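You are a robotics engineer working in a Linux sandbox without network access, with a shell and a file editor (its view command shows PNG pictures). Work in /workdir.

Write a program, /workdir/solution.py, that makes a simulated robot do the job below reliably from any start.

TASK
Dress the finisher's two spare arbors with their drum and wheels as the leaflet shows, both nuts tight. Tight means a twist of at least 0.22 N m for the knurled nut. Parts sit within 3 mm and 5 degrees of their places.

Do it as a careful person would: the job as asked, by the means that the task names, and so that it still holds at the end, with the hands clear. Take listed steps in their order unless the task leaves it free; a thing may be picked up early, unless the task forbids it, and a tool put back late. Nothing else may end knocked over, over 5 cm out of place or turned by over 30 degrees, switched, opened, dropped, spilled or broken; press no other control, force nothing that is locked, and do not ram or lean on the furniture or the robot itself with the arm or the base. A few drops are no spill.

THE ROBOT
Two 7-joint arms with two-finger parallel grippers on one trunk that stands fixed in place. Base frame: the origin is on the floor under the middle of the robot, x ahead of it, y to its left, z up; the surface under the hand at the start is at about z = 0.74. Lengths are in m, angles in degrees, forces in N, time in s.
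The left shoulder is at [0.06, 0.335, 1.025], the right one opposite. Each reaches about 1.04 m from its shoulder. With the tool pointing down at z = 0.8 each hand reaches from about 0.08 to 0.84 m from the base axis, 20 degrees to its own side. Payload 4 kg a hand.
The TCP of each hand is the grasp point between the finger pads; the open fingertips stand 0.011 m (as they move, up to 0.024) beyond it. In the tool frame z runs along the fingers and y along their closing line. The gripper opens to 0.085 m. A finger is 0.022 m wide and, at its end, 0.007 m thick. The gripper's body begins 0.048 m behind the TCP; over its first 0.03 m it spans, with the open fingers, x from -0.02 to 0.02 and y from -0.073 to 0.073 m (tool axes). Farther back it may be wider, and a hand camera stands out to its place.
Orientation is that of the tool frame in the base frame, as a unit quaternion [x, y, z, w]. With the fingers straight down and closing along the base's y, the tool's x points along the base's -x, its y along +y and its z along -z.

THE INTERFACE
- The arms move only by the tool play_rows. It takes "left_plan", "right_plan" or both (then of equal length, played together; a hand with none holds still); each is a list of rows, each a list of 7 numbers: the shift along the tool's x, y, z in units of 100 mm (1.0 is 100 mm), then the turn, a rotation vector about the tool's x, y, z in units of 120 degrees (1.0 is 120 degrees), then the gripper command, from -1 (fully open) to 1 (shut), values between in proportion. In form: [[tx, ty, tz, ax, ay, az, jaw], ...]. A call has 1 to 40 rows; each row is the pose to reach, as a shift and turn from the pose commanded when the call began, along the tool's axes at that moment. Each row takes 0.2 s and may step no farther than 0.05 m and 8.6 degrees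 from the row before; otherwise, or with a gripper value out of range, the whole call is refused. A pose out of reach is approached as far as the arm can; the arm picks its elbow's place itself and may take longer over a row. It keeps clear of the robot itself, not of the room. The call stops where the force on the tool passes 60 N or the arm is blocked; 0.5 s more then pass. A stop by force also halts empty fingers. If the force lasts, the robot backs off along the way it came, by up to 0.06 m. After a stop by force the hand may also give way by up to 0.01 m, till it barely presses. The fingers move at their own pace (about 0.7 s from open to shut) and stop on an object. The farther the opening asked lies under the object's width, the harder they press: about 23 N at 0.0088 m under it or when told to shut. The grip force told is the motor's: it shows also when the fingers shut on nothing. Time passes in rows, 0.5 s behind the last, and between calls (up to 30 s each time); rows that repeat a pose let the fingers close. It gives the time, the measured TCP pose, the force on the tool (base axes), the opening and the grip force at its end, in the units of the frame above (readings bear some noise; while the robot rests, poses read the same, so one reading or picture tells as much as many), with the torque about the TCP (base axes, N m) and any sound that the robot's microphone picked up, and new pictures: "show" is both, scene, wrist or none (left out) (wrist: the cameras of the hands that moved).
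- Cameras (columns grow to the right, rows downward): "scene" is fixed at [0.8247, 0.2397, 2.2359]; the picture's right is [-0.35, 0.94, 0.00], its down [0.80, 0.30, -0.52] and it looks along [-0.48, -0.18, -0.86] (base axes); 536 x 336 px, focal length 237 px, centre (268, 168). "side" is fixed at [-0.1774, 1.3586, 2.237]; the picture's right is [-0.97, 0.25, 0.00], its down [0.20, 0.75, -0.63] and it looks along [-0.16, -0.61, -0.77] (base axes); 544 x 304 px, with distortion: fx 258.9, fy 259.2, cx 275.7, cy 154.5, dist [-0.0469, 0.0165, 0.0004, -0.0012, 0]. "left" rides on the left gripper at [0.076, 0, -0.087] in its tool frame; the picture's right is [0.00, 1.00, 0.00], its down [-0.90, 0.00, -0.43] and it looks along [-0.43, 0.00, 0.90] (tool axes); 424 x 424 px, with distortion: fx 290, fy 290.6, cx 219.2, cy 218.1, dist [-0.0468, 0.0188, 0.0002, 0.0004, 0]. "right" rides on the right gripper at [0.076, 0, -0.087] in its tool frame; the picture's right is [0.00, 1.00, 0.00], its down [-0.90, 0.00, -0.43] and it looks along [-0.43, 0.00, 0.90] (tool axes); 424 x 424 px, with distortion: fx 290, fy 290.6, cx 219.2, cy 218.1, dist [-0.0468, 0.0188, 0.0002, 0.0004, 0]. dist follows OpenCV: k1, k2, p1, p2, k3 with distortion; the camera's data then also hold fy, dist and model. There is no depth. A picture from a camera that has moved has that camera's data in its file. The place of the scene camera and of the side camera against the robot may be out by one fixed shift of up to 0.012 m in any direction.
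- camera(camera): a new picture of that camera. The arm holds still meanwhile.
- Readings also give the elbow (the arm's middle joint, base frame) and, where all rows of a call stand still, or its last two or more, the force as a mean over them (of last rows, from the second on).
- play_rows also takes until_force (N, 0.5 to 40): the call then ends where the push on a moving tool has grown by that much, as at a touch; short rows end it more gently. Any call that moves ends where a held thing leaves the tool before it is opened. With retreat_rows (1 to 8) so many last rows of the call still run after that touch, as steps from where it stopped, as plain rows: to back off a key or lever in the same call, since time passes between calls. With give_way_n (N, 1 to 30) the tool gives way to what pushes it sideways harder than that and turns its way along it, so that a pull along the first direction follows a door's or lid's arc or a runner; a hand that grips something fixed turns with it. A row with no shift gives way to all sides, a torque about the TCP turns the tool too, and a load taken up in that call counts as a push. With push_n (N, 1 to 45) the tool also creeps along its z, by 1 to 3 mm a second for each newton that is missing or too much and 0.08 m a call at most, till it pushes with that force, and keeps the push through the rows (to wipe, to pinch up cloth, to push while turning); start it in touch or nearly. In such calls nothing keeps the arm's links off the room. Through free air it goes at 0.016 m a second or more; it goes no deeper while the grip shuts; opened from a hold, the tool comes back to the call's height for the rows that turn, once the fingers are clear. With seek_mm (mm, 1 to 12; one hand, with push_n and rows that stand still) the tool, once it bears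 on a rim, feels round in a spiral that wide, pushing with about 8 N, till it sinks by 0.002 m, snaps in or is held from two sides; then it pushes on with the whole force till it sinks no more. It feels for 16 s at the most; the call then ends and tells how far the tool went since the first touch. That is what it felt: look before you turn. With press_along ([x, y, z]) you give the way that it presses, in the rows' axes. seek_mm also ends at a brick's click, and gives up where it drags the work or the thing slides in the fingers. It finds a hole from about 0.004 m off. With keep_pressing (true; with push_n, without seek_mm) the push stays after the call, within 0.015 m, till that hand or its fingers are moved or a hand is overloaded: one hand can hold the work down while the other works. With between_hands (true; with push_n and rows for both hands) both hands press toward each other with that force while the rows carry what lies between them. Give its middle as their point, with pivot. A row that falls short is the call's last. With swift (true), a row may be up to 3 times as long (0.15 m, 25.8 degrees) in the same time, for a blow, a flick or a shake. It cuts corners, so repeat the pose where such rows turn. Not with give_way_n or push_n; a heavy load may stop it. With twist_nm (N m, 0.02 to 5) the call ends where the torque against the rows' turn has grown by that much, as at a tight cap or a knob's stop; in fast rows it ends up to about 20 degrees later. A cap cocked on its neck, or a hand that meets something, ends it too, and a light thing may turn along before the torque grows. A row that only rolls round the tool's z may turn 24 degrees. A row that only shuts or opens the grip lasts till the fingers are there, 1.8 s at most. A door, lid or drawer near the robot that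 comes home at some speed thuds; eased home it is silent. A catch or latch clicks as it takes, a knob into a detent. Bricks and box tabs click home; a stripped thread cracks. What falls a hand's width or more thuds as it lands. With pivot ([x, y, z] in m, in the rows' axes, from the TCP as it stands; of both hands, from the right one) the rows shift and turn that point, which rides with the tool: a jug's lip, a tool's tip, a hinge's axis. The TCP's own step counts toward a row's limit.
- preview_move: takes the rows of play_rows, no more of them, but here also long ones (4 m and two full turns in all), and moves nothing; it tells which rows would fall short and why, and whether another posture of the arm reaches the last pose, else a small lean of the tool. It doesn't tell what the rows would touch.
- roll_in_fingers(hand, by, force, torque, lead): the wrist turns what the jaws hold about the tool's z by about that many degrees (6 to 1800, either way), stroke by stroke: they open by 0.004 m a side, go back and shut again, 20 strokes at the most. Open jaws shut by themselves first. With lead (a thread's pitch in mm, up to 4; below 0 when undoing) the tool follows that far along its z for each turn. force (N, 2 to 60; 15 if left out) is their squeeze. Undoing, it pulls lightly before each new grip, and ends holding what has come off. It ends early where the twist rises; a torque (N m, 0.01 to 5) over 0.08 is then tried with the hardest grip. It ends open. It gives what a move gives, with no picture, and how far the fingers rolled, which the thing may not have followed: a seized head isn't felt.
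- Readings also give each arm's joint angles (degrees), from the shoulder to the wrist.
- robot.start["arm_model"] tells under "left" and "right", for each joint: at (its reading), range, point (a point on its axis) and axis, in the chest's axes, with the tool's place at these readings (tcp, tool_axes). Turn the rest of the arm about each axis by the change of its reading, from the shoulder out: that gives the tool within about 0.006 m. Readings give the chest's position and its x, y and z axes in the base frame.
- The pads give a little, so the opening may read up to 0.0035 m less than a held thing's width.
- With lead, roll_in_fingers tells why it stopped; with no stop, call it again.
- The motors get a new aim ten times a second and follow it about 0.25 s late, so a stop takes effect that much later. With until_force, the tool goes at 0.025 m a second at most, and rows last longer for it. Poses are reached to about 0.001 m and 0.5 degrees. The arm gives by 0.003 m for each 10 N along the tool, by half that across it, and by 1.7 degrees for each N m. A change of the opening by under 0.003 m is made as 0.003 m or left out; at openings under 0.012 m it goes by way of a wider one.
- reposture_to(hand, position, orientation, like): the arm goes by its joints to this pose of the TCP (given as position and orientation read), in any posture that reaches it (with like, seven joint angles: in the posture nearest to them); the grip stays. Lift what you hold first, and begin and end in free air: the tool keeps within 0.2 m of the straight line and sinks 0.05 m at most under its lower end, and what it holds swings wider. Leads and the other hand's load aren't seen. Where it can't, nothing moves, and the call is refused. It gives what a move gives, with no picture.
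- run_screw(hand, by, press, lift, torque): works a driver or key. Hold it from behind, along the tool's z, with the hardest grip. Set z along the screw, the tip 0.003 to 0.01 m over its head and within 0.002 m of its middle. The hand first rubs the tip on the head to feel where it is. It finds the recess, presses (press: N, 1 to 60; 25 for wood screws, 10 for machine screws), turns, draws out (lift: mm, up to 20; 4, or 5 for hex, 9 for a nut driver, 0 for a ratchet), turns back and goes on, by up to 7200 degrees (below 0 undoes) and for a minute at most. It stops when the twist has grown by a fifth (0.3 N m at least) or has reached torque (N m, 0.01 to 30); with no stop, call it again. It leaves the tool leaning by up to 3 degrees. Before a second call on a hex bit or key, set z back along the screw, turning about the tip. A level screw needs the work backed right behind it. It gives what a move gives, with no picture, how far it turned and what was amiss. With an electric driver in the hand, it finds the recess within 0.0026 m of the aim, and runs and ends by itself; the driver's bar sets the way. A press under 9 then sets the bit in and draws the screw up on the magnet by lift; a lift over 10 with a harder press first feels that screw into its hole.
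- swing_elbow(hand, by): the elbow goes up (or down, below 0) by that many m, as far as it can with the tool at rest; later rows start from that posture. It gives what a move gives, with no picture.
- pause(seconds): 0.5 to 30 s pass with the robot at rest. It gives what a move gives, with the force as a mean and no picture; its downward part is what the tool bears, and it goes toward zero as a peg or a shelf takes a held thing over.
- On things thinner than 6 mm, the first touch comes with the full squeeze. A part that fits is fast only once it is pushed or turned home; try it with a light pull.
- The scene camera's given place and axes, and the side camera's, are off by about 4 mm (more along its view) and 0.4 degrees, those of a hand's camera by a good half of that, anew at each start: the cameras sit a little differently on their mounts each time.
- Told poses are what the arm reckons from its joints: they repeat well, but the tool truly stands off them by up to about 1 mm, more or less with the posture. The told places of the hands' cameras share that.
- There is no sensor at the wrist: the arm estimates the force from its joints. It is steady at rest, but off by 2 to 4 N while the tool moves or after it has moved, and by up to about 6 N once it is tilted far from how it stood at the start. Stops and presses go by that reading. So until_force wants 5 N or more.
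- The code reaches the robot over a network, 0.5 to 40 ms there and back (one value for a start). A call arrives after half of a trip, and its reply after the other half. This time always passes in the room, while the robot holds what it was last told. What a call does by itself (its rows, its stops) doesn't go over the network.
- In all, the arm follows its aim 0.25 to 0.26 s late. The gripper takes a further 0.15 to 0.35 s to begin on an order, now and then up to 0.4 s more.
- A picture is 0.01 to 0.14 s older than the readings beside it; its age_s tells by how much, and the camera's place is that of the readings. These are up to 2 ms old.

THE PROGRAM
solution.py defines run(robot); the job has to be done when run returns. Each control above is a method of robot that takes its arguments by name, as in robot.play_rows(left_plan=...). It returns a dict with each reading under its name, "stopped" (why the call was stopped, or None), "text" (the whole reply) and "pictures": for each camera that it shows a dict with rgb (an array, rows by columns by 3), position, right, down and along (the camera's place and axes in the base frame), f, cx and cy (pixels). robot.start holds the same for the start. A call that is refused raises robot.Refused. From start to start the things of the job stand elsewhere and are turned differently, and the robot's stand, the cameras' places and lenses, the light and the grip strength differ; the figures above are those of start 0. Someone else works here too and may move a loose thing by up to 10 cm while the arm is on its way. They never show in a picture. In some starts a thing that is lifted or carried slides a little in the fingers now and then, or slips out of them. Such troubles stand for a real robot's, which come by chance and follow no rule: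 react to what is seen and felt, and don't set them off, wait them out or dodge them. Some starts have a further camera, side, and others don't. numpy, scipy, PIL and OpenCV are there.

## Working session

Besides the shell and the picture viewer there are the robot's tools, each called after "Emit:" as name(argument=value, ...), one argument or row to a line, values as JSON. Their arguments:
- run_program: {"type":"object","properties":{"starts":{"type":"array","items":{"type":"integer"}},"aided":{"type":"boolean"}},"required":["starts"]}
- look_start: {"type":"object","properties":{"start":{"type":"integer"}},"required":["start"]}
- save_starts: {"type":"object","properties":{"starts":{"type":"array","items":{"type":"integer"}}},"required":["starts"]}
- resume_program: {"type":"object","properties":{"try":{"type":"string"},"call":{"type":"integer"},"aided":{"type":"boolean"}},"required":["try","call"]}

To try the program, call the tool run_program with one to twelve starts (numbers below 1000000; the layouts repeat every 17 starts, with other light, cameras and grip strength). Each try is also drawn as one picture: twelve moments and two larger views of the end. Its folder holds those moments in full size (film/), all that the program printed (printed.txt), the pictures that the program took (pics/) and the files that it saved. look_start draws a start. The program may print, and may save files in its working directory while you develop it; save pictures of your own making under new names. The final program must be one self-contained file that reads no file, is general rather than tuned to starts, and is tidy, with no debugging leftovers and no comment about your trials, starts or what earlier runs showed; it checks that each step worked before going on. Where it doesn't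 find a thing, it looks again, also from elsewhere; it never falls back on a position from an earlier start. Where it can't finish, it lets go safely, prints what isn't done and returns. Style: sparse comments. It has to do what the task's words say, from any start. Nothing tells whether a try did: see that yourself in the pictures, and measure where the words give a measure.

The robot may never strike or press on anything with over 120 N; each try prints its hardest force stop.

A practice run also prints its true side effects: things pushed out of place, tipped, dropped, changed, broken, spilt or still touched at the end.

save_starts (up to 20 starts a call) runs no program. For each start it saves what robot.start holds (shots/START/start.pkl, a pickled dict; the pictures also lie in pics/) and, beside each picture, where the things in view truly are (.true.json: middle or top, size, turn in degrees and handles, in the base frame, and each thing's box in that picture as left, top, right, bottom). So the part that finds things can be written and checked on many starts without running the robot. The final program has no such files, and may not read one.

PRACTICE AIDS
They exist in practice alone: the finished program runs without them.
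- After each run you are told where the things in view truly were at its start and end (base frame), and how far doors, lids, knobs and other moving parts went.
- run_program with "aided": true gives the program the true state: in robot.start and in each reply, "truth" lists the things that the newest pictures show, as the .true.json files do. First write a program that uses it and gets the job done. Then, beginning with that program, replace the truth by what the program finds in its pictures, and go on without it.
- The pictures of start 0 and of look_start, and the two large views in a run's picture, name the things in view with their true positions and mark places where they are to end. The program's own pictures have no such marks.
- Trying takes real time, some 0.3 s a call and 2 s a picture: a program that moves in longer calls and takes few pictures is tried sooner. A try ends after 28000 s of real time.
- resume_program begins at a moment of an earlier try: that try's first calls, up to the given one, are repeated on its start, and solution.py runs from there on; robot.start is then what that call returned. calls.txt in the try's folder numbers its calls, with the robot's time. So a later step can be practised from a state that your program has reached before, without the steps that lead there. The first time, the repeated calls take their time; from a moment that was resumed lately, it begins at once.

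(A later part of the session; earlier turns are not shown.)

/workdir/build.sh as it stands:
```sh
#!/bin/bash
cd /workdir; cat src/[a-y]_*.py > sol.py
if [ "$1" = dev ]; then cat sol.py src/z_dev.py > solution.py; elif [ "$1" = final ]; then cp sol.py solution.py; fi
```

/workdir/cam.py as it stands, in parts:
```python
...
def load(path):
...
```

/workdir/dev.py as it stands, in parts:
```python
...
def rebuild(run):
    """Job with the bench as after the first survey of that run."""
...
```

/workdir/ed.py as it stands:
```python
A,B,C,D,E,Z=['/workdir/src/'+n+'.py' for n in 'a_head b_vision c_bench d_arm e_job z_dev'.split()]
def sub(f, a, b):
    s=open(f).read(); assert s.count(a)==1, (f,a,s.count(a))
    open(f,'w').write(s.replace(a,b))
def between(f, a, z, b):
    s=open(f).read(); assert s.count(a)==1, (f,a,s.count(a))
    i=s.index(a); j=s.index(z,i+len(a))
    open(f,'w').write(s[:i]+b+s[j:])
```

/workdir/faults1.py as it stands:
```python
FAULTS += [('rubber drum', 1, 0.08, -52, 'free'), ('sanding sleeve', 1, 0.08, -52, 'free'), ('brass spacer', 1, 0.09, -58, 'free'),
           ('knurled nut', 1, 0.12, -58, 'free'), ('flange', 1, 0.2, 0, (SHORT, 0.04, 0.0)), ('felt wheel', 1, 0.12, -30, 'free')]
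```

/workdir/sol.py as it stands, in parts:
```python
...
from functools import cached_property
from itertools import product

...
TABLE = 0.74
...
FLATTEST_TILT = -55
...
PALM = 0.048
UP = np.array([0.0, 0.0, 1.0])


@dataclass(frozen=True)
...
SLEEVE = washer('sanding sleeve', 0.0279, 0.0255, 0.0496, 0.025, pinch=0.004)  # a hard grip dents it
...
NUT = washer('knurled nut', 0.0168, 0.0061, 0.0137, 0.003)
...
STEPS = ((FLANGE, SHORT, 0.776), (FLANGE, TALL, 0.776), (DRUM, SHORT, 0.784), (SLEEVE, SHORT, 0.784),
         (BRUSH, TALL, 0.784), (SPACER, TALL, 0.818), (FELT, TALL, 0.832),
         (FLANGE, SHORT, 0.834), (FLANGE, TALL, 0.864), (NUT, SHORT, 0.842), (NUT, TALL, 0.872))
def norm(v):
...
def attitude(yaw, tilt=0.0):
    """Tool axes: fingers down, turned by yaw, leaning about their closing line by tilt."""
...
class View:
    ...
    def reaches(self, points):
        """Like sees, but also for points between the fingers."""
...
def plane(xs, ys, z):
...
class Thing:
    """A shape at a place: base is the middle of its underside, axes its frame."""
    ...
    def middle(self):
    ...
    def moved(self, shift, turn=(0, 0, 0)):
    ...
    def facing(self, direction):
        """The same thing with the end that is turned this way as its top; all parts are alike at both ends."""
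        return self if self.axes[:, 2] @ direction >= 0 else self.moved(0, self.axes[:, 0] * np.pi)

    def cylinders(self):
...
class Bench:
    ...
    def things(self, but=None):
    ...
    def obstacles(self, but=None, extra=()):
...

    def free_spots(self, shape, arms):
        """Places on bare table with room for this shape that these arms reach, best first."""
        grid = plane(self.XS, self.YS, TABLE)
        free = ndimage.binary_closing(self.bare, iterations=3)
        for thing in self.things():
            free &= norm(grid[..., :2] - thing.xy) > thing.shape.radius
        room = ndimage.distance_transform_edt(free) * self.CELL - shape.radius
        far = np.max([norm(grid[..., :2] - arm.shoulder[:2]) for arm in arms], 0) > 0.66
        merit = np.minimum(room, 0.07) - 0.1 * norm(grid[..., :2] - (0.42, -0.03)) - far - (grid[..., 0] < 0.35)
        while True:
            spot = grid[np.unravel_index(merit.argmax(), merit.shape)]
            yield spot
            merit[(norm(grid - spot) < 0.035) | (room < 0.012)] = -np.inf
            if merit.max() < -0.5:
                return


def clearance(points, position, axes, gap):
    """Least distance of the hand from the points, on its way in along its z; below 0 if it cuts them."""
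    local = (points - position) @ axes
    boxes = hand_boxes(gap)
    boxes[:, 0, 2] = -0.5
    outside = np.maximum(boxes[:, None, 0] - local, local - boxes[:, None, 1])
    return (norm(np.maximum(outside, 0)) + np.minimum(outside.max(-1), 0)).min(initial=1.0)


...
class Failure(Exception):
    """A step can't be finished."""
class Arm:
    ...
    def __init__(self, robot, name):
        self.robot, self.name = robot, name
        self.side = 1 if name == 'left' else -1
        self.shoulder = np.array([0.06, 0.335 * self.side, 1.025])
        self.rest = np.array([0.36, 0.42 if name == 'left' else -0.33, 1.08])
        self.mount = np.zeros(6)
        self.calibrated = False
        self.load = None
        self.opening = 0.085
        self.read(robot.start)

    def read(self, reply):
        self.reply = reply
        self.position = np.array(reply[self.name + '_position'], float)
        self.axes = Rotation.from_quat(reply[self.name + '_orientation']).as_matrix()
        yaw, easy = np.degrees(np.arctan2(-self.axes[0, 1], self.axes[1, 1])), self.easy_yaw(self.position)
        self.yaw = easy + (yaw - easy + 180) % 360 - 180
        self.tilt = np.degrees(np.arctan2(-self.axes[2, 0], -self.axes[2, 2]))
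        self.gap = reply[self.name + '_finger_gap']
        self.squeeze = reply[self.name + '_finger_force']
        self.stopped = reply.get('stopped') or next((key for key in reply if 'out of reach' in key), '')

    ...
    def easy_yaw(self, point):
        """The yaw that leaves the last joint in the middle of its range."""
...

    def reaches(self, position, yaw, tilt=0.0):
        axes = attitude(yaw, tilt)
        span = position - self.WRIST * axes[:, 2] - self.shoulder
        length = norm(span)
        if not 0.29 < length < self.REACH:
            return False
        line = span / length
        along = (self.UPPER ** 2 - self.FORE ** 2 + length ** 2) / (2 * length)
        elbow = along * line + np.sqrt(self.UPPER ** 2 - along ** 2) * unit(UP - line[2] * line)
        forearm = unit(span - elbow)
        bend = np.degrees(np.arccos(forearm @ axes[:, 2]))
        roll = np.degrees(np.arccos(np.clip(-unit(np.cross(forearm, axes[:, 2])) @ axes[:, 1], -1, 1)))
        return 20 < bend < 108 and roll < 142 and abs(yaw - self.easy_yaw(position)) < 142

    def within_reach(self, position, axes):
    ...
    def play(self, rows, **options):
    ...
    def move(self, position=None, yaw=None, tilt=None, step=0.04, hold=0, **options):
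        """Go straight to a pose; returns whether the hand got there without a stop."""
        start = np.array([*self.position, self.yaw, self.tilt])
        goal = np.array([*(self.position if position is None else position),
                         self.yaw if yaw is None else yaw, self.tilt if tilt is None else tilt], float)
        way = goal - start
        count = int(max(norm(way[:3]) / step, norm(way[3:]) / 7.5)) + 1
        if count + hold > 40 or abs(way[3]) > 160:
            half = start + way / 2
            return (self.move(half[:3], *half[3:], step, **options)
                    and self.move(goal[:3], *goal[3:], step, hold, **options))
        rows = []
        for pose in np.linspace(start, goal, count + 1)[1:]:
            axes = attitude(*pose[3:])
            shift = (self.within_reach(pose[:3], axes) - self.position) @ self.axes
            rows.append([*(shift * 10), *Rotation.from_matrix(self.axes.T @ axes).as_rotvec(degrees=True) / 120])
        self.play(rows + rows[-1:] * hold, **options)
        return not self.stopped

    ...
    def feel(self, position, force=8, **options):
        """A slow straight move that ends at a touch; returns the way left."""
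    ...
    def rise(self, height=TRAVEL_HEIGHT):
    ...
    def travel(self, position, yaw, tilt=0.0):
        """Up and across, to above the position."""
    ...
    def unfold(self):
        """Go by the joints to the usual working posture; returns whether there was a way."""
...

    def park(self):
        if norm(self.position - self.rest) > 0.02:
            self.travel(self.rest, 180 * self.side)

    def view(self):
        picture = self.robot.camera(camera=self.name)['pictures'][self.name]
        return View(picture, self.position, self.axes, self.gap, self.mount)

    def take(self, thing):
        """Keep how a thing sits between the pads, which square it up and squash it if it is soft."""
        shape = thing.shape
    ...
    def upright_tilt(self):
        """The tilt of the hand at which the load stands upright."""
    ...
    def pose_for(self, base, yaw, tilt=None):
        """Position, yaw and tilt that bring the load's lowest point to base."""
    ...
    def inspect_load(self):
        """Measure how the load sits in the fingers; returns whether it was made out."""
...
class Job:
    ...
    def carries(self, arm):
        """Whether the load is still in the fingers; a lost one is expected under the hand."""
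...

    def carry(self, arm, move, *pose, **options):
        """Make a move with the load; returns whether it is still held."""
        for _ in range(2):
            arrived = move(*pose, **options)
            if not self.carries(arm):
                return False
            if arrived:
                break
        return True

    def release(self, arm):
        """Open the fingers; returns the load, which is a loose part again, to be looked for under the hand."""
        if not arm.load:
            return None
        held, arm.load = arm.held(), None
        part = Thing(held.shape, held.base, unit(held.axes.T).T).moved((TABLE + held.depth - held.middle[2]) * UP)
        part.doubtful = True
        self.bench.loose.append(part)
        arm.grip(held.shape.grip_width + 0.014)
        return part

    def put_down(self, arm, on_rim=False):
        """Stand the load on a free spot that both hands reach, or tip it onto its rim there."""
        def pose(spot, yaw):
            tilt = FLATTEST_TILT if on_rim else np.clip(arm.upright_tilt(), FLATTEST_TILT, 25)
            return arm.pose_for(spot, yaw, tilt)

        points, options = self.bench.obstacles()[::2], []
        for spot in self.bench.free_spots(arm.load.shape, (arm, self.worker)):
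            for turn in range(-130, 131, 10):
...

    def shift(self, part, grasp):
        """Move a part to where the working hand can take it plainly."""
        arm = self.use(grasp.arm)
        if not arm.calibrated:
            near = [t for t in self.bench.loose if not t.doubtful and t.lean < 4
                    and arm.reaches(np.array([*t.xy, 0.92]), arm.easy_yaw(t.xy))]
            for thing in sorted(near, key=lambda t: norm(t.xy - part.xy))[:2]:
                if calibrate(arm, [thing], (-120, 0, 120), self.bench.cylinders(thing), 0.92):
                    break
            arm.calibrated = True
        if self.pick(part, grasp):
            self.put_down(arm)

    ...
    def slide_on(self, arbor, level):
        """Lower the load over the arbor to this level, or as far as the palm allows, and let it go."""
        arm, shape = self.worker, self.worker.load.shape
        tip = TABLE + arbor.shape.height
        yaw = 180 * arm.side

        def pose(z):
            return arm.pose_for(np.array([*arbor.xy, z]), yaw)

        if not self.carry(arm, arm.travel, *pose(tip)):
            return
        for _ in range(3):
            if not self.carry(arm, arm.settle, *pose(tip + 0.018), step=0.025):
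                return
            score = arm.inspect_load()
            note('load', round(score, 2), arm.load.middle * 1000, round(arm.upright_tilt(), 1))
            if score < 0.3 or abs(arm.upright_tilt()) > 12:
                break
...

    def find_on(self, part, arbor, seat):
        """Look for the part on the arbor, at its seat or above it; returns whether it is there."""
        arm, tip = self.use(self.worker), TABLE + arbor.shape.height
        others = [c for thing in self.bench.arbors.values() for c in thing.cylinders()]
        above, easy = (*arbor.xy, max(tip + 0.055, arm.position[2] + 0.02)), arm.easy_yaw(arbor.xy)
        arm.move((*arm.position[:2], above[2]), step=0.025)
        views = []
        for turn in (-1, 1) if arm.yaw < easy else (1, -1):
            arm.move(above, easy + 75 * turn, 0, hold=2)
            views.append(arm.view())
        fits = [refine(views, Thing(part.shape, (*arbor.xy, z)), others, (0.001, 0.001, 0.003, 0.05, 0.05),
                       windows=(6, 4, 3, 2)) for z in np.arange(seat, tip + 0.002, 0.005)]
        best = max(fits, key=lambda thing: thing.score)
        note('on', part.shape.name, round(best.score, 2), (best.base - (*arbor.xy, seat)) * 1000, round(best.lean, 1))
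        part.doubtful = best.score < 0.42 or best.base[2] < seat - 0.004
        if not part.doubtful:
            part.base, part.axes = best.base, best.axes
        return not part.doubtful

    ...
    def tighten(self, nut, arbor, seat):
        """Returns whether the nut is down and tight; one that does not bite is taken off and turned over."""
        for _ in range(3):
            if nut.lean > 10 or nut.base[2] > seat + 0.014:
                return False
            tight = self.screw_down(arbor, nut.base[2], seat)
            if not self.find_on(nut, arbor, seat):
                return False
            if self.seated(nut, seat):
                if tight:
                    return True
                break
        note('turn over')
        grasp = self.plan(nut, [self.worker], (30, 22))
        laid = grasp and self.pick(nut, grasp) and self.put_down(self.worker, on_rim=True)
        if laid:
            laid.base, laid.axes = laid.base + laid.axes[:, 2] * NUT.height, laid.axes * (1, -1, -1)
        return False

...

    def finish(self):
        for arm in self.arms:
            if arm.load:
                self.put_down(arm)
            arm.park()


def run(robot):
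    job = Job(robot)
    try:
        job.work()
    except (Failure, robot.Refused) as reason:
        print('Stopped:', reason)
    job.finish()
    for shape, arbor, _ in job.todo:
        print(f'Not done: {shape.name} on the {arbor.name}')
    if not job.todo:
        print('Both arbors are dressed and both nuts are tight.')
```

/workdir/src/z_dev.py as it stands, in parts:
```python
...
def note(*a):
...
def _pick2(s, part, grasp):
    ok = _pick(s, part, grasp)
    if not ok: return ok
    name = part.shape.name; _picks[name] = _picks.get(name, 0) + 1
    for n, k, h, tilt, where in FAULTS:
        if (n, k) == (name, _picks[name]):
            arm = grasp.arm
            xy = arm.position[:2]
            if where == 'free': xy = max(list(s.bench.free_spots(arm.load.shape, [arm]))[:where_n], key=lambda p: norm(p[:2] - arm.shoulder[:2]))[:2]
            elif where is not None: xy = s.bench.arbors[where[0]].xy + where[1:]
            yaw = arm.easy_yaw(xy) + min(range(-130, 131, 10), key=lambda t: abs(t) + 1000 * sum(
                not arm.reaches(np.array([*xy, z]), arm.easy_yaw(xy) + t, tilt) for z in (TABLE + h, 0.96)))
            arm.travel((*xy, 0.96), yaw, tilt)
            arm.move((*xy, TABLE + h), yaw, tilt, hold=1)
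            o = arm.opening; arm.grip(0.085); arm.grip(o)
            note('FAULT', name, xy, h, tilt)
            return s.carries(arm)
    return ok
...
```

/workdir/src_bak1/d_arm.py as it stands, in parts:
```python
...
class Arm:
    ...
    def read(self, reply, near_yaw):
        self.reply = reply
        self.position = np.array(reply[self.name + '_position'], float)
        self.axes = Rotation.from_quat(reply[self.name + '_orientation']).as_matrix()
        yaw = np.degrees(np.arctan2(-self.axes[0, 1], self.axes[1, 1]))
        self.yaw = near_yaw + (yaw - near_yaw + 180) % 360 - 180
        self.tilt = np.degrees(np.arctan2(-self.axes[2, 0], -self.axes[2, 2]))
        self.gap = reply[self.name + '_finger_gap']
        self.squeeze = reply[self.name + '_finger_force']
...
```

```bash
cd /workdir && cp -r src src_bak3 && cat > e2.py <<'EOF'
from ed import *
sub(A, "from itertools import product", "from itertools import islice, product")
sub(A, "UP = np.array([0.0, 0.0, 1.0])\n", "UP = np.array([0.0, 0.0, 1.0])\nREST = {1: np.array([0.36, 0.42, 1.08]), -1: np.array([0.36, -0.36, 1.08])}\n")
sub(B, """        return self if self.axes[:, 2] @ direction >= 0 else self.moved(0, self.axes[:, 0] * np.pi)
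""", """        return self if self.axes[:, 2] @ direction >= 0 else self.reversed()

    def reversed(self):
        return Thing(self.shape, self.base + self.axes[:, 2] * self.shape.height, self.axes * (1, -1, -1), self.score)
""")
sub(D, """        self.rest = np.array([0.36, 0.42 if name == 'left' else -0.33, 1.08])
""", "")
between(D, "        yaw, easy = np.degrees(", "        self.tilt = ", """        yaw = np.degrees(np.arctan2(-self.axes[0, 1], self.axes[1, 1]))
        wound = self.easy_yaw(self.position) - self.side * reply[self.name + '_joint angles'][6]
        self.yaw = wound + (yaw - wound + 180) % 360 - 180
""")
sub(D, """        span = position - self.WRIST * axes[:, 2] - self.shoulder
        length = norm(span)
        if not 0.29 < length < self.REACH:
            return False
""", """        wrist = position - self.WRIST * axes[:, 2]
        span, from_parked = wrist - self.shoulder, wrist - REST[-self.side]
        length = norm(span)
        if not 0.29 < length < self.REACH or wrist[0] < 0.2 or np.hypot(max(from_parked[0], 0), from_parked[1]) < 0.2:
            return False
""")
between(D, "        count = int(max(norm(way[:3]) / step", "        self.play(rows + rows", """        roll = Rotation.from_matrix(attitude(self.yaw, self.tilt).T @ self.axes).as_rotvec(degrees=True)
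        count = int(max(norm(way[:3]) / step, (norm(way[3:]) + norm(roll)) / 7.5)) + 1
        if count + hold > 40 or abs(way[3]) > 160:
            half = start + way / 2
            return (self.move(half[:3], *half[3:], step, **options)
                    and self.move(goal[:3], *goal[3:], step, hold, **options))
        rows = []
        for share in np.linspace(0, 1, count + 1)[1:]:
            pose = start + share * way
            axes = attitude(*pose[3:]) @ Rotation.from_rotvec((1 - share) * roll, degrees=True).as_matrix()
            shift = (self.within_reach(pose[:3], axes) - self.position) @ self.axes
            rows.append([*(shift * 10), *Rotation.from_matrix(self.axes.T @ axes).as_rotvec(degrees=True) / 120])
""")
between(D, "    def park(self):", "    def view(self):", """    def park(self):
        if norm(self.position - REST[self.side]) < 0.02:
            return
        parked = self.travel(REST[self.side], 180 * self.side)
        if not parked or abs(self.reply[self.name + '_elbow'][1] - self.shoulder[1]) > 0.12:
            parked = self.unfold() and self.travel(REST[self.side], 180 * self.side) or parked
        if not parked:
            raise Failure(f'the {self.name} arm does not get out of the way')

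""")
between(E, "    def carry(self, arm", "    def release(self", '''    def carry(self, arm, move, *pose, **options):
        """Make a move with the load; returns whether both got there."""
        for _ in range(2):
            arrived = move(*pose, **options)
            if not self.carries(arm) or arrived:
                break
        return bool(arm.load) and arrived

''')
between(E, "    def put_down(self, arm", "    def shift(self", '''    def places(self, arm, pose):
        """Spots and yaws for putting the load down; those with room for the hand come first."""
        points, cramped = self.bench.obstacles()[::2], []
        for spot in self.bench.free_spots(arm.load.shape, (arm, self.worker)):
            best = -1, spot, None
            for turn in range(-130, 131, 10):
                position, yaw, tilt = pose(spot, arm.easy_yaw(spot) + turn)
                axes = attitude(yaw, tilt)
                if all(arm.reaches(position + up * UP - back * axes[:, 2], yaw, tilt)
                       for up, back in ((0, 0), (0.19, 0), (0, 0.06), (0.14, 0.06))):
                    merit = min(clearance(points, position, axes, 0.07), 0.03) - 5e-5 * abs(turn)
                    best = max(best, (merit, spot, yaw), key=lambda option: option[0])
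            if best[0] > 0.01:
                yield best[1:]
            elif best[0] > -0.005:
                cramped.append(best)
        yield from (option[1:] for option in sorted(cramped, key=lambda option: -option[0]))

    def put_down(self, arm, on_rim=False):
        """Stand the load on a free spot that both hands reach, or tip it onto its rim there."""
        def pose(spot, yaw, up=0.0):
            tilt = FLATTEST_TILT if on_rim else np.clip(arm.upright_tilt(), FLATTEST_TILT, 25)
            return arm.pose_for(spot + up * UP, yaw, tilt)

        for spot, yaw in islice(self.places(arm, pose), 4):
            note('put down', spot, round(yaw - arm.easy_yaw(spot)), round(pose(spot, yaw)[2]))
            if self.carry(arm, arm.travel, *pose(spot, yaw)) and self.carry(arm, arm.move, *pose(spot, yaw, 0.06), hold=1):
                arm.inspect_load()
                if self.carry(arm, arm.move, *pose(spot, yaw, 0.025)):
                    break
            if not arm.load:
                return None
        held = arm.held()
        left = arm.feel(arm.position - (held.middle[2] - held.depth - TABLE + 0.001) * UP, 6)
        if not self.carries(arm):
            return None
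        part = self.release(arm)
        if part.lean < 8 and left < 0.004:
            part.base, part.axes, part.doubtful = np.array([*part.xy, TABLE]), np.eye(3), False
        arm.rise()
        return part

''')
between(E, "        if not self.carry(arm, arm.travel, *pose(tip)):", "    def find_on(self", '''        for _ in range(3 if self.carry(arm, arm.travel, *pose(tip)) else 0):
            if not self.carry(arm, arm.settle, *pose(tip + 0.018), step=0.025):
                break
            score = arm.inspect_load()
            note('load', round(score, 2), arm.load.middle * 1000, round(arm.upright_tilt(), 1))
            if score < 0.3 or abs(arm.upright_tilt()) > 12 or not self.carry(arm, arm.settle, *pose(tip + 0.006)):
                break
            goal = pose(level - 0.001)[0]
            goal[2] = max(goal[2], tip + 0.003 + 0.02 * abs(arm.axes[2, 0]) - PALM)
            left = arm.feel(goal)
            note('down', round(left, 4), arm.held().base)
            if left > 0.0035 and self.carries(arm):
                arm.play([[0] * 6] * 3, push_n=8, seek_mm=3)
                left = arm.position[2] - goal[2]
                note('seek', round(left, 4), arm.held().base)
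            if not self.carries(arm) or left < 0.0035:
                self.release(arm)
                break
            arm.move((*arm.position[:2], pose(tip + 0.018)[0][2]), step=0.015)
        if self.carries(arm):
            self.put_down(arm)

''')
sub(E, """            laid.base, laid.axes = laid.base + laid.axes[:, 2] * NUT.height, laid.axes * (1, -1, -1)
""", """            laid.base, laid.axes = laid.reversed().base, laid.reversed().axes
""")
between(E, "    def finish(self):", "    for shape, arbor, _ in job.todo", '''    def let_go(self):
        for arm in self.arms:
            if self.carries(arm):
                self.put_down(arm)
            arm.rise()

    def park(self):
        for arm in self.arms:
            arm.park()


def run(robot):
    job = Job(robot)
    for stage in (job.work, job.let_go, job.park):
        try:
            stage()
        except (Failure, robot.Refused) as reason:
            print('Stopped:', reason)
''')
EOF
python e2.py && ./build.sh && python -c "import sol" && cat t13.py dev.py | head -90
```

```text
from dev import *
import sys
sol.note=lambda *a: print(*a,end=' | ')
class Stop(Exception): pass
def boom(*a,**k): raise Stop
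for s in range(41,51):
    job=rebuild('019_start%d'%s); job.carry=boom
    job.bench.fitted=[Thing(sh,(*job.bench.arbors[a].xy,z)) for sh,a,z in STEPS[:9]]
    print(s,end=' ')
    for arm in job.arms:
        for shape in (NUT,SLEEVE):
            arm.load=Thing(shape,(0,0,0.015)).moved((0,0,-shape.height/2),(0,np.radians(-115),0))
            t=time.time()
            try: job.put_down(arm,on_rim=True)
            except Stop: pass
    print('%.1fs'%(time.time()-t))
import pickle, numpy as np, cv2, glob
from mont import mont
def rec(s):
    return pickle.load(open(glob.glob(f'/workdir/runs/011_start{s}/rec.pkl')[0],'rb'))
from sol import *
import sol, json, time
np.set_printoptions(precision=4,suppress=True,linewidth=200)
def views(s,tag):
    out=[]
    for t,p,tr,o in rec(s):
        if t==tag:
            for h,c in p.items():
                v=View(c,np.array(o[h+'_position']),Rotation.from_quat(o[h+'_orientation']).as_matrix(),o[h+'_finger_gap'],np.zeros(6)); v.o=o; v.truth=tr; out.append(v)
    return out
NAMES={'steel flange':FLANGE,'rubber drum':DRUM,'sanding sleeve':SLEEVE,'brush wheel':BRUSH,'felt wheel':FELT,'brass spacer':SPACER,'knurled nut':NUT}
def truth(vs):
    T={}
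    for v in vs:
        for t in v.truth:
            if t['name'] in NAMES: T[(t['name'],round(t['centre'][0],2),round(t['centre'][1],2))]=Thing(NAMES[t['name']],(*t['centre'][:2],t['foot_top_z'][0]))
    return list(T.values())
def draw(v,things=(),others=(),ctr=None,half=212,sc=1,mask=False,col=(0,255,0)):
    u=np.array([212,212.]) if ctr is None else v.project(np.array(ctr,float))
    M=np.array([[sc,0,sc*(half-u[0])],[0,sc,sc*(half-u[1])]])
    im=v.rgb[...,::-1].copy()
    if mask: im[v.open==0]=im[v.open==0]*0.8+(0,0,70)
    im=np.clip(cv2.warpAffine(im,M,(int(2*half*sc),)*2,flags=cv2.INTER_CUBIC),0,255).astype(np.uint8)
    for t in things:
        p=t.outline(v,others)[0]
        for q in v.project(t.place(p))@M[:,:2].T+M[:,2]: cv2.circle(im,(int(q[0]*16),int(q[1]*16)),10,col,-1,cv2.LINE_AA,4)
    return im
import os
from cam import load as _load
BYNAME={s.name:s for s in PARTS}
def runviews(d,who=None,final_mount=True):
    d=glob.glob(f'/workdir/runs/{d}*')[0]; R=pickle.load(open(d+'/rec.pkl','rb'))
    files={}
    for f in sorted(glob.glob(d+'/pics/*_left.png')+glob.glob(d+'/pics/*_right.png'))[2:]: files[len(files)]=f
    out=[]
    for k,r in enumerate(R['rec']):
        if who and r['who'] not in who: continue
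        c=_load(files[k]); assert norm(c['position']-r['eye'])<0.001,(k,files[k])
        v=View(c,r['position'],r['axes'],r['gap'],R['mounts'][r['hand']=='right']); v.r=r; v.truth=r['truth']; v.arbors=[Thing(s,b) for s,b in zip((SHORT,TALL),R['arbors'])]; v.file=files[k]
        v.load=r['load'] and Thing(BYNAME[r['load'][0]],r['position']+r['axes']@r['load'][1],r['axes']@r['load'][2])
        out.append(v)
    return out
def true_things(v):
    return [Thing(NAMES[t['name']],np.array(t['centre'])-(0,0,NAMES[t['name']].height/2),score=t['tilt']) for t in v.truth if t['name'] in NAMES]
def true_near(v,p): return min(true_things(v),key=lambda t:norm(t.middle-p))
class _Fake:
    def __init__(s): s.start=pickle.load(open('/workdir/shots/0/start.pkl','rb'))
def rebuild(run):
    """Job with the bench as after the first survey of that run."""
    job=Job(_Fake()); vs=runviews(run,('overview',))[:6]; b=job.bench
    b.views=vs; b.set_arbors(*vs[0].arbors); b.map_surfaces(); b.find_parts([s[0] for s in STEPS]); b.map_clutter()
    return job
```

```bash
cd /workdir && grep -h "out of reach" runs/01[5-9]*/log.txt | cut -c1-200 | head -20; cat > t13.py <<'EOF'
from dev import *
import sys
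sol.note=lambda *a: print(*[x[:2].round(2) if isinstance(x,np.ndarray) else x for x in a[1:]],end=' | ')
class Stop(Exception): pass
def boom(*a,**k): raise Stop
for s in range(41,51):
    job=rebuild('019_start%d'%s); job.carry=boom
    job.bench.fitted=[Thing(sh,(*job.bench.arbors[a].xy,z)) for sh,a,z in STEPS[:9]]
    print(s,job.bench.plate[0].round(2),end=' ')
    for arm in job.arms:
        for shape in (NUT,SLEEVE):
            arm.load=Thing(shape,(0,0,0.015)).moved((0,0,-shape.height/2),(0,np.radians(-115),0))
            t=time.time()
            try: job.put_down(arm,on_rim=True)
            except Stop: pass
            except Exception as e: print('NONE',end=' | ')
    print('%.1fs'%(time.time()-t))
EOF
python t13.py
```

```text
   50 #28 ! swin None {'right hand out of reach, approached as f': 'row 1'}
   50 #28 elbow [0.2901, -0.101, 1.293] -0.03658 right hand out of reach, approached as far as the arm can
   73 #39 ! swin None {'right hand out of reach, approached as f': 'row 1'}
   73 #39 elbow [0.315, -0.2519, 1.35] 0.04889 right hand out of reach, approached as far as the arm can
  221 #132 ! swin None {'right hand out of reach, approached as f': 'row 1'}
  221 #132 elbow [0.3069, -0.2399, 1.3539] 0.03445 right hand out of reach, approached as far as the arm can
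  348 #215 ! swin None {'left hand out of reach, approached as fa': 'row 1'}
  348 #215 elbow [0.2191, 0.278, 1.4109] 0.03312 left hand out of reach, approached as far as the arm can
  400 #248 ! swin None {'right hand out of reach, approached as f': 'row 1'}
  400 #248 elbow [0.3111, -0.2451, 1.3519] 0.04113 right hand out of reach, approached as far as the arm can
  580 #366 ! swin None {'right hand out of reach, approached as f': 'row 1'}
  580 #366 elbow [0.2179, -0.2369, 1.404] 0.02688 right hand out of reach, approached as far as the arm can
  786 #441 ! swin None {'right hand out of reach, approached as f': 'row 1'}
  786 #441 elbow [0.3301, -0.1529, 1.294] 0.02895 right hand out of reach, approached as far as the arm can
 1034 #553 ! swin None {'right hand out of reach, approached as f': 'row 1'}
 1034 #553 elbow [0.2979, -0.2269, 1.3559] 0.01867 right hand out of reach, approached as far as the arm can
   50 #28 ! swin None {'right hand out of reach, approached as f': 'row 1'}
   50 #28 elbow [0.274, -0.1152, 1.316] -0.05482 right hand out of reach, approached as far as the arm can
   73 #39 ! swin None {'right hand out of reach, approached as f': 'row 1'}
   73 #39 elbow [0.3042, -0.2799, 1.3641] 0.04898 right hand out of reach, approached as far as the arm can
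41 [ 0.56 -0.1 ] [ 0.35 -0.22] -60 -55 | [ 0.35 -0.25] -60 -55 | [ 0.63 -0.46] -90 -55 | [0.42 0.22] 60 -55 | 0.5s
42 [ 0.61 -0.15] [ 0.46 -0.02] -100 -55 | [ 0.45 -0.02] -100 -55 | [0.38 0.12] 90 -55 | [0.4 0.1] 90 -55 | 0.2s
43 [ 0.56 -0.1 ] [ 0.36 -0.25] -60 -55 | [ 0.35 -0.25] -60 -55 | [0.53 0.11] -60 -55 | [0.35 0.17] 70 -55 | 0.2s
44 [ 0.56 -0.1 ] [ 0.35 -0.19] -70 -55 | [ 0.35 -0.23] -60 -55 | [0.36 0.21] 70 -55 | [0.39 0.22] 60 -55 | 0.3s
45 [ 0.55 -0.1 ] [ 0.36 -0.24] -60 -55 | [ 0.35 -0.19] -70 -55 | [0.36 0.2 ] 90 -55 | [0.35 0.16] 80 -55 | 0.5s
46 [ 0.56 -0.1 ] [ 0.35 -0.2 ] -70 -55 | [ 0.35 -0.19] -70 -55 | [ 0.6 -0.3] 100 -55 | [ 0.61 -0.31] 90 -55 | 0.3s
47 [ 0.6 -0.1] [ 0.35 -0.14] -90 -55 | [ 0.4  -0.12] -80 -55 | [0.4  0.23] 70 -55 | [0.48 0.18] 80 -55 | 0.3s
48 [ 0.55 -0.15] [ 0.35 -0.24] -60 -55 | [ 0.35 -0.2 ] -70 -55 | [0.54 0.06] -70 -55 | [0.5  0.06] -70 -55 | 0.3s
49 [ 0.55 -0.1 ] [ 0.36 -0.22] -60 -55 | [ 0.37 -0.19] -60 -55 | [0.35 0.15] 90 -55 | [0.35 0.12] 100 -55 | 0.4s
50 [ 0.56 -0.2 ] [ 0.42 -0.06] -100 -55 | [ 0.42 -0.07] -90 -55 | [0.44 0.18] 90 -55 | [0.47 0.17] 80 -55 | 0.2s
```

```bash
cd /workdir && cat > e2.py <<'EOF'
from ed import *
between(D, "    def reaches(self, position, yaw", "        line = span / length", '''    def has_room(self, position, wrist):
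        """Whether the wrist keeps off the trunk and the parked arm, and does not stick out sideways."""
        dx, dy, _ = wrist - REST[-self.side]
        return (wrist[0] > 0.16 and np.hypot(max(dx, 0), dy) > 0.2
                and self.side * wrist[1] < max(0.42, self.side * position[1] + 0.03))

    def reaches(self, position, yaw, tilt=0.0):
        axes = attitude(yaw, tilt)
        wrist = position - self.WRIST * axes[:, 2]
        span = wrist - self.shoulder
        length = norm(span)
        if not (0.29 < length < self.REACH and self.has_room(position, wrist)):
            return False
''')
sub(E, """                if all(arm.reaches(position + up * UP - back * axes[:, 2], yaw, tilt)
                       for up, back in ((0, 0), (0.19, 0), (0, 0.06), (0.14, 0.06))):
""", """                way = (position, position - 0.06 * axes[:, 2], position + 0.19 * UP)
                if arm.reaches(way[-1], yaw) and all(arm.reaches(point, yaw, tilt) for point in way):
""")
EOF
python e2.py && ./build.sh && python t13.py
```

```text
41 [ 0.56 -0.1 ] [0.5  0.04] -100 -55 | [ 0.35 -0.16] -80 -55 | [ 0.63 -0.46] -90 -55 | [0.42 0.22] 60 -55 | 0.5s
42 [ 0.61 -0.15] [ 0.46 -0.02] -100 -55 | [ 0.45 -0.02] -100 -55 | [0.38 0.12] 90 -55 | [0.4 0.1] 100 -55 | 0.2s
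43 [ 0.56 -0.1 ] NONE | [ 0.36 -0.15] -80 -55 | [0.53 0.11] -60 -55 | [0.35 0.17] 70 -55 | 0.2s
44 [ 0.56 -0.1 ] [0.63 0.01] -60 -55 | [ 0.35 -0.16] -80 -55 | [0.36 0.21] 70 -55 | [0.39 0.22] 60 -55 | 0.3s
45 [ 0.55 -0.1 ] NONE | [ 0.35 -0.14] -80 -55 | [0.37 0.16] 100 -55 | [0.35 0.16] 80 -55 | 0.7s
46 [ 0.56 -0.1 ] NONE | [ 0.35 -0.16] -80 -55 | [ 0.71 -0.34] -90 -55 | [0.44 0.21] 80 -55 | 1.4s
47 [ 0.6 -0.1] [ 0.35 -0.14] -90 -55 | [ 0.4  -0.12] -80 -55 | [0.4  0.23] 70 -55 | [0.48 0.18] 80 -55 | 0.3s
48 [ 0.55 -0.15] NONE | NONE | [0.43 0.11] 100 -55 | [0.5  0.06] -70 -55 | 0.4s
49 [ 0.55 -0.1 ] NONE | [0.51 0.05] -100 -55 | [0.48 0.09] -70 -55 | [0.35 0.12] 100 -55 | 0.5s
50 [ 0.56 -0.2 ] [ 0.42 -0.06] -100 -55 | [ 0.42 -0.07] -90 -55 | [0.44 0.18] 90 -55 | [0.47 0.17] 80 -55 | 0.3s
```

```bash
cd /workdir && cat > e2.py <<'EOF'
from ed import *
between(C, "    def free_spots(self", "\n\ndef clearance", '''    def free_spots(self, shape, arms):
        """Places on bare table with room for this shape; first the best of those near all these arms."""
        grid = plane(self.XS, self.YS, TABLE)
        free = ndimage.binary_closing(self.bare, iterations=3)
        for thing in self.things():
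            free &= norm(grid[..., :2] - thing.xy) > thing.shape.radius
        room = ndimage.distance_transform_edt(free) * self.CELL - shape.radius
        far = sum(norm(grid[..., :2] - arm.shoulder[:2]) > 0.66 for arm in arms)
        merit = np.minimum(room, 0.07) - 0.1 * norm(grid[..., :2] - (0.42, -0.03)) - far
        usable = (room > 0.012) & (grid[..., 0] > 0.349) & (far < len(arms))
        while usable.any():
            spot = grid[usable][merit[usable].argmax()]
            yield spot
            usable &= norm(grid - spot) > 0.035
''')
sub(Z, "list(s.bench.free_spots(arm.load.shape, [arm]))[:where_n]", "islice(s.bench.free_spots(arm.load.shape, [arm]), where_n)")
EOF
python e2.py && ./build.sh && python t13.py
```

```text
41 [ 0.56 -0.1 ] [0.71 0.23] 60 -55 | [0.61 0.23] 100 -55 | [ 0.63 -0.46] -90 -55 | [0.42 0.22] 60 -55 | 0.5s
42 [ 0.61 -0.15] [0.65 0.1 ] 60 -55 | [ 0.45 -0.02] -100 -55 | [0.38 0.12] 90 -55 | [0.4 0.1] 100 -55 | 0.2s
43 [ 0.56 -0.1 ] [ 0.64 -0.03] -60 -55 | [ 0.36 -0.15] -80 -55 | [0.53 0.11] -60 -55 | [0.35 0.17] 70 -55 | 0.2s
44 [ 0.56 -0.1 ] [0.71 0.21] 60 -55 | [0.7  0.19] 60 -55 | [0.36 0.21] 70 -55 | [0.39 0.22] 60 -55 | 0.3s
45 [ 0.55 -0.1 ] [0.71 0.25] 80 -55 | [ 0.35 -0.14] -80 -55 | [0.37 0.16] 100 -55 | [0.35 0.16] 80 -55 | 0.6s
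46 [ 0.56 -0.1 ] [0.71 0.21] 80 -55 | [0.71 0.21] 80 -55 | [ 0.71 -0.34] -90 -55 | [0.44 0.21] 80 -55 | 1.7s
47 [ 0.6 -0.1] [ 0.35 -0.14] -90 -55 | [ 0.4  -0.12] -80 -55 | [0.4  0.23] 70 -55 | [0.48 0.18] 80 -55 | 0.3s
48 [ 0.55 -0.15] [0.63 0.15] 70 -55 | [0.58 0.2 ] 90 -55 | [0.43 0.11] 100 -55 | [0.5  0.06] -70 -55 | 0.4s
49 [ 0.55 -0.1 ] [0.72 0.26] 60 -55 | [0.51 0.05] -100 -55 | [0.48 0.09] -70 -55 | [0.35 0.12] 100 -55 | 0.5s
50 [ 0.56 -0.2 ] [ 0.42 -0.06] -100 -55 | [ 0.42 -0.07] -90 -55 | [0.44 0.18] 90 -55 | [0.47 0.17] 80 -55 | 0.3s
```

```bash
cd /workdir && ./build.sh dev && cat faults1.py >> solution.py && cat an.py
```

```text
import sys,glob,re
for f in sorted(glob.glob(f'/workdir/runs/{sys.argv[1]}*/log.txt')):
    L=open(f).read().split('\n'); out=[]; c=dict(relay=0,seek=0); rolls=[]; peaks=[]; on=[]
    for l in L:
        w=l.split()
        if len(w)<3: continue
        k=w[2]; l=re.sub(r'; the comm[^{]*',' ',l).replace('knurled ','').replace('brass ','').replace('sanding ','').replace('rubber ','').replace(' wheel','')
        l=' '.join(l.split()[1:])[:120]
        if k=='put': c['relay']+=1; bad=float(w[-1])<1.01
        elif k=='seek': c['seek']+=1; bad=abs(float(w[3]))>0.0035
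        elif k=='roll': rolls.append(w[3]); peaks.append([]); bad=False
        elif k=='last': peaks[-1].append(float(w[-1])); bad=False
        elif k=='!': bad=not('rose to the torque' in l or 'it sank' in l or 'left the tool' in l)
        elif k=='load': bad=float(w[3])<0.5
        elif k=='on':
            m=re.search(r' (-?[\d.]+) \[(\S+) (\S+) (\S+)\] (\S+)',l); bad=float(m[1])<0.55 or (float(m[4])>1.5 and not('nut' in l and 9<float(m[4])<12)) or float(m[5])>3
        elif k=='fetch': bad=float(w[-1])<0.004 or w[-5]!='0'
        elif k=='track': bad=w[3]=='None'
        elif k=='pregrasp': bad=float(w[3])<0.45
        else: bad=k not in('stroke','down')
        if bad: out.append(l)
    print('==',f.split('/')[3],c,'roll',rolls,'peak',[max(p,default=None) for p in peaks])
    for l in out[:int(sys.argv[2]) if len(sys.argv)>2 else 25]: print('  ',l)
```

Emit:
run_program(
  starts=[40,41,42,43,48],
  aided=true,
)

```text
start 40: the program ran to its end; ended at 1405 s after 738 calls; force stops 0; side effects: none; picture: runs/033_start40/film.png
truly, at the start (base frame, m): steel flange middle [0.711, 0.008, 0.76], turned -90.0 degrees; rubber drum middle [0.465, -0.034, 0.765], turned 133.0 degrees; sanding sleeve middle [0.567, 0.078, 0.765], turned 18.0 degrees; steel flange middle [0.711, -0.082, 0.76], turned -90.0 degrees; steel flange middle [0.711, -0.172, 0.76], turned -90.0 degrees; brush wheel middle [0.526, -0.274, 0.757], turned 30.0 degrees; brass spacer middle [0.702, 0.076, 0.747], turned -131.0 degrees; felt wheel middle [0.673, -0.372, 0.756], turned 82.0 degrees; steel flange middle [0.71, -0.262, 0.76], turned -90.0 degrees; knurled nut middle [0.64, -0.028, 0.747], turned 93.0 degrees; knurled nut middle [0.517, 0.173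, 0.747], turned -42.0 degrees; heel block middle [0.56, 0.32, 0.763], turned -90.0 degrees; flange board middle [0.711, -0.127, 0.748], turned -90.0 degrees
truly, at the end (base frame, m): steel flange middle [0.555, -0.166, 0.78], turned -122.0 degrees; rubber drum middle [0.555, -0.033, 0.809], turned -126.0 degrees; sanding sleeve middle [0.555, -0.033, 0.809], turned -69.0 degrees; steel flange middle [0.555, -0.033, 0.78], turned -109.0 degrees; steel flange middle [0.555, -0.166, 0.868], turned -85.0 degrees; brush wheel middle [0.555, -0.166, 0.801], turned 23.0 degrees; brass spacer middle [0.555, -0.166, 0.825], turned -25.0 degrees; felt wheel middle [0.556, -0.166, 0.848], turned 13.0 degrees; steel flange middle [0.555, -0.034, 0.838], turned -98.0 degrees; knurled nut middle [0.555, -0.034, 0.849], turned 45.0 degrees; knurled nut middle [0.555, -0.166, 0.88], turned -90.0 degrees; heel block middle [0.56, 0.32, 0.763], turned -90.0 degrees
Both arbors are dressed and both nuts are tight.
t 1406 calls 738 cpu 111

start 41: the program ran to its end; ended at 1680 s after 878 calls; force stops 0; side effects: none; picture: runs/033_start41/film.png
truly, at the start (base frame, m): steel flange middle [0.703, 0.085, 0.76], turned -100.0 degrees; rubber drum middle [0.474, -0.153, 0.765], turned 2.0 degrees; sanding sleeve middle [0.407, 0.091, 0.765], turned 160.0 degrees; steel flange middle [0.687, -0.004, 0.76], turned -100.0 degrees; steel flange middle [0.671, -0.092, 0.76], turned -100.0 degrees; brush wheel middle [0.504, -0.389, 0.757], turned -131.0 degrees; brass spacer middle [0.673, 0.159, 0.747], turned -79.0 degrees; felt wheel middle [0.731, -0.379, 0.756], turned 10.0 degrees; steel flange middle [0.655, -0.181, 0.76], turned -100.0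 degrees; knurled nut middle [0.812, 0.188, 0.747], turned -67.0 degrees; knurled nut middle [0.572, 0.094, 0.747], turned 116.0 degrees; heel block middle [0.56, 0.32, 0.763], turned -90.0 degrees; brass keeper middle [0.7, 0.31, 0.759], turned -90.0 degrees
truly, at the end (base frame, m): steel flange middle [0.555, -0.166, 0.868], turned -165.0 degrees; rubber drum middle [0.555, -0.034, 0.809], turned -25.0 degrees; sanding sleeve middle [0.555, -0.034, 0.809], turned -1.0 degrees; steel flange middle [0.556, -0.034, 0.838], turned 161.0 degrees; brush wheel middle [0.555, -0.166, 0.801], turned -128.0 degrees; felt wheel middle [0.555, -0.166, 0.848], turned -10.0 degrees; steel flange middle [0.554, -0.034, 0.78], turned 118.0 degrees; knurled nut middle [0.555, -0.166, 0.88], turned -158.0 degrees; heel block middle [0.56, 0.32, 0.763], turned -90.0 degrees
Both arbors are dressed and both nuts are tight.
t 1680 calls 878 cpu 170

start 42: the program ran to its end; ended at 1554 s after 775 calls; force stops 0; side effects: none; picture: runs/033_start42/film.png
truly, at the start (base frame, m): steel flange middle [0.725, 0.041, 0.76], turned -86.0 degrees; rubber drum middle [0.577, 0.17, 0.765], turned -172.0 degrees; sanding sleeve middle [0.489, -0.133, 0.765], turned 9.0 degrees; steel flange middle [0.733, -0.048, 0.76], turned -86.0 degrees; steel flange middle [0.74, -0.138, 0.76], turned -86.0 degrees; brush wheel middle [0.559, -0.322, 0.757], turned 167.0 degrees; brass spacer middle [0.848, 0.002, 0.747], turned -32.0 degrees; felt wheel middle [0.657, -0.475, 0.756], turned -150.0 degrees; steel flange middle [0.747, -0.228, 0.76], turned -86.0 degrees; knurled nut middle [0.51, 0.062, 0.747], turned -103.0 degrees; knurled nut middle [0.679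, 0.166, 0.747], turned 22.0 degrees; heel block middle [0.61, 0.27, 0.763], turned -90.0 degrees
truly, at the end (base frame, m): steel flange middle [0.605, -0.084, 0.838], turned -132.0 degrees; rubber drum middle [0.605, -0.083, 0.809], turned 84.0 degrees; sanding sleeve middle [0.605, -0.083, 0.809], turned 35.0 degrees; steel flange middle [0.605, -0.216, 0.868], turned -135.0 degrees; steel flange middle [0.605, -0.216, 0.78], turned -107.0 degrees; brush wheel middle [0.605, -0.215, 0.801], turned 159.0 degrees; felt wheel middle [0.605, -0.216, 0.848], turned -172.0 degrees; steel flange middle [0.605, -0.084, 0.78], turned -114.0 degrees; knurled nut middle [0.605, -0.216, 0.88], turned -52.0 degrees; heel block middle [0.61, 0.27, 0.763], turned -90.0 degrees
Both arbors are dressed and both nuts are tight.
t 1554 calls 775 cpu 172

start 43: the program ran to its end; ended at 1175 s after 478 calls; force stops 0; side effects: none; picture: runs/033_start43/film.png
truly, at the start (base frame, m): steel flange middle [0.712, 0.035, 0.76], turned -100.0 degrees; rubber drum middle [0.482, -0.154, 0.765], turned 87.0 degrees; sanding sleeve middle [0.64, 0.142, 0.765], turned 47.0 degrees; steel flange middle [0.696, -0.054, 0.76], turned -100.0 degrees; steel flange middle [0.68, -0.143, 0.76], turned -100.0 degrees; brush wheel middle [0.514, -0.277, 0.757], turned -5.0 degrees; brass spacer middle [0.772, 0.236, 0.747], turned -54.0 degrees; felt wheel middle [0.638, -0.428, 0.756], turned -114.0 degrees; steel flange middle [0.664, -0.231, 0.76], turned -100.0 degrees; knurled nut middle [0.423, 0.08, 0.747], turned 165.0 degrees; knurled nut middle [0.679, 0.229, 0.747], turned 45.0 degrees; heel block middle [0.56, 0.32, 0.763], turned -90.0 degrees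; thumb nut middle [0.665, 0.36, 0.753], turned -90.0 degrees; brass keeper middle [0.7, 0.31, 0.759], turned -90.0 degrees; toe link middle [0.7, 0.41, 0.759], turned -90.0 degrees; thumb nut middle [0.73, 0.36, 0.753], turned -90.0 degrees
truly, at the end (base frame, m): steel flange middle [0.712, 0.035, 0.76], turned -100.0 degrees; rubber drum middle [0.593, 0.275, 0.773], turned 103.0 degrees; sanding sleeve middle [0.64, 0.142, 0.765], turned 47.0 degrees; steel flange middle [0.693, -0.057, 0.76], turned -101.0 degrees; steel flange middle [0.555, -0.166, 0.78], turned -163.0 degrees; brush wheel middle [0.514, -0.277, 0.757], turned -5.0 degrees; felt wheel middle [0.638, -0.428, 0.756], turned -114.0 degrees; knurled nut middle [0.423, 0.08, 0.747], turned 165.0 degrees; knurled nut middle [0.679, 0.229, 0.747], turned 45.0 degrees; heel block middle [0.557, 0.331, 0.763], turned -84.0 degrees
Stopped: the rubber drum does not go on the sanding arbor
Not done: rubber drum on the sanding arbor
Not done: sanding sleeve on the sanding arbor
Not done: brush wheel on the polishing arbor
Not done: brass spacer on the polishing arbor
Not done: felt wheel on the polishing arbor
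Not done: flange on the sanding arbor
Not done: flange on the polishing arbor
Not done: knurled nut on the sanding arbor
Not done: knurled nut on the polishing arbor
t 1175 calls 478 cpu 359

start 48: the program ran to its end; ended at 1692 s after 862 calls; force stops 0; side effects: none; picture: runs/033_start48/film.png
truly, at the start (base frame, m): steel flange middle [0.641, -0.041, 0.76], turned -78.0 degrees; rubber drum middle [0.784, 0.175, 0.765], turned -124.0 degrees; sanding sleeve middle [0.477, -0.067, 0.765], turned 134.0 degrees; steel flange middle [0.661, -0.129, 0.76], turned -78.0 degrees; steel flange middle [0.68, -0.217, 0.76], turned -78.0 degrees; brush wheel middle [0.457, -0.353, 0.757], turned 114.0 degrees; brass spacer middle [0.65, 0.187, 0.747], turned -30.0 degrees; felt wheel middle [0.706, -0.413, 0.756], turned 10.0 degrees; steel flange middle [0.7, -0.305, 0.76], turned -78.0 degrees; knurled nut middle [0.453, -0.229, 0.747], turned 170.0 degrees; knurled nut middle [0.698, 0.07, 0.747], turned 105.0 degrees; flange board middle [0.671, -0.173, 0.748], turned -78.0 degrees
truly, at the end (base frame, m): steel flange middle [0.555, -0.083, 0.78], turned -132.0 degrees; rubber drum middle [0.555, -0.083, 0.809], turned 78.0 degrees; sanding sleeve middle [0.555, -0.084, 0.809], turned 24.0 degrees; steel flange middle [0.555, -0.216, 0.78], turned -115.0 degrees; steel flange middle [0.555, -0.083, 0.838], turned -73.0 degrees; brush wheel middle [0.555, -0.216, 0.801], turned 112.0 degrees; brass spacer middle [0.555, -0.216, 0.825], turned 47.0 degrees; felt wheel middle [0.555, -0.215, 0.848], turned -2.0 degrees; steel flange middle [0.556, -0.216, 0.868], turned -78.0 degrees; knurled nut middle [0.555, -0.084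, 0.849], turned -70.0 degrees; knurled nut middle [0.555, -0.216, 0.88], turned 30.0 degrees; heel block middle [0.56, 0.27, 0.763], turned -90.0 degrees; spreader spindle middle [0.665, 0.527, 0.77], turned -90.0 degrees
Both arbors are dressed and both nuts are tight.
t 1692 calls 862 cpu 122
```

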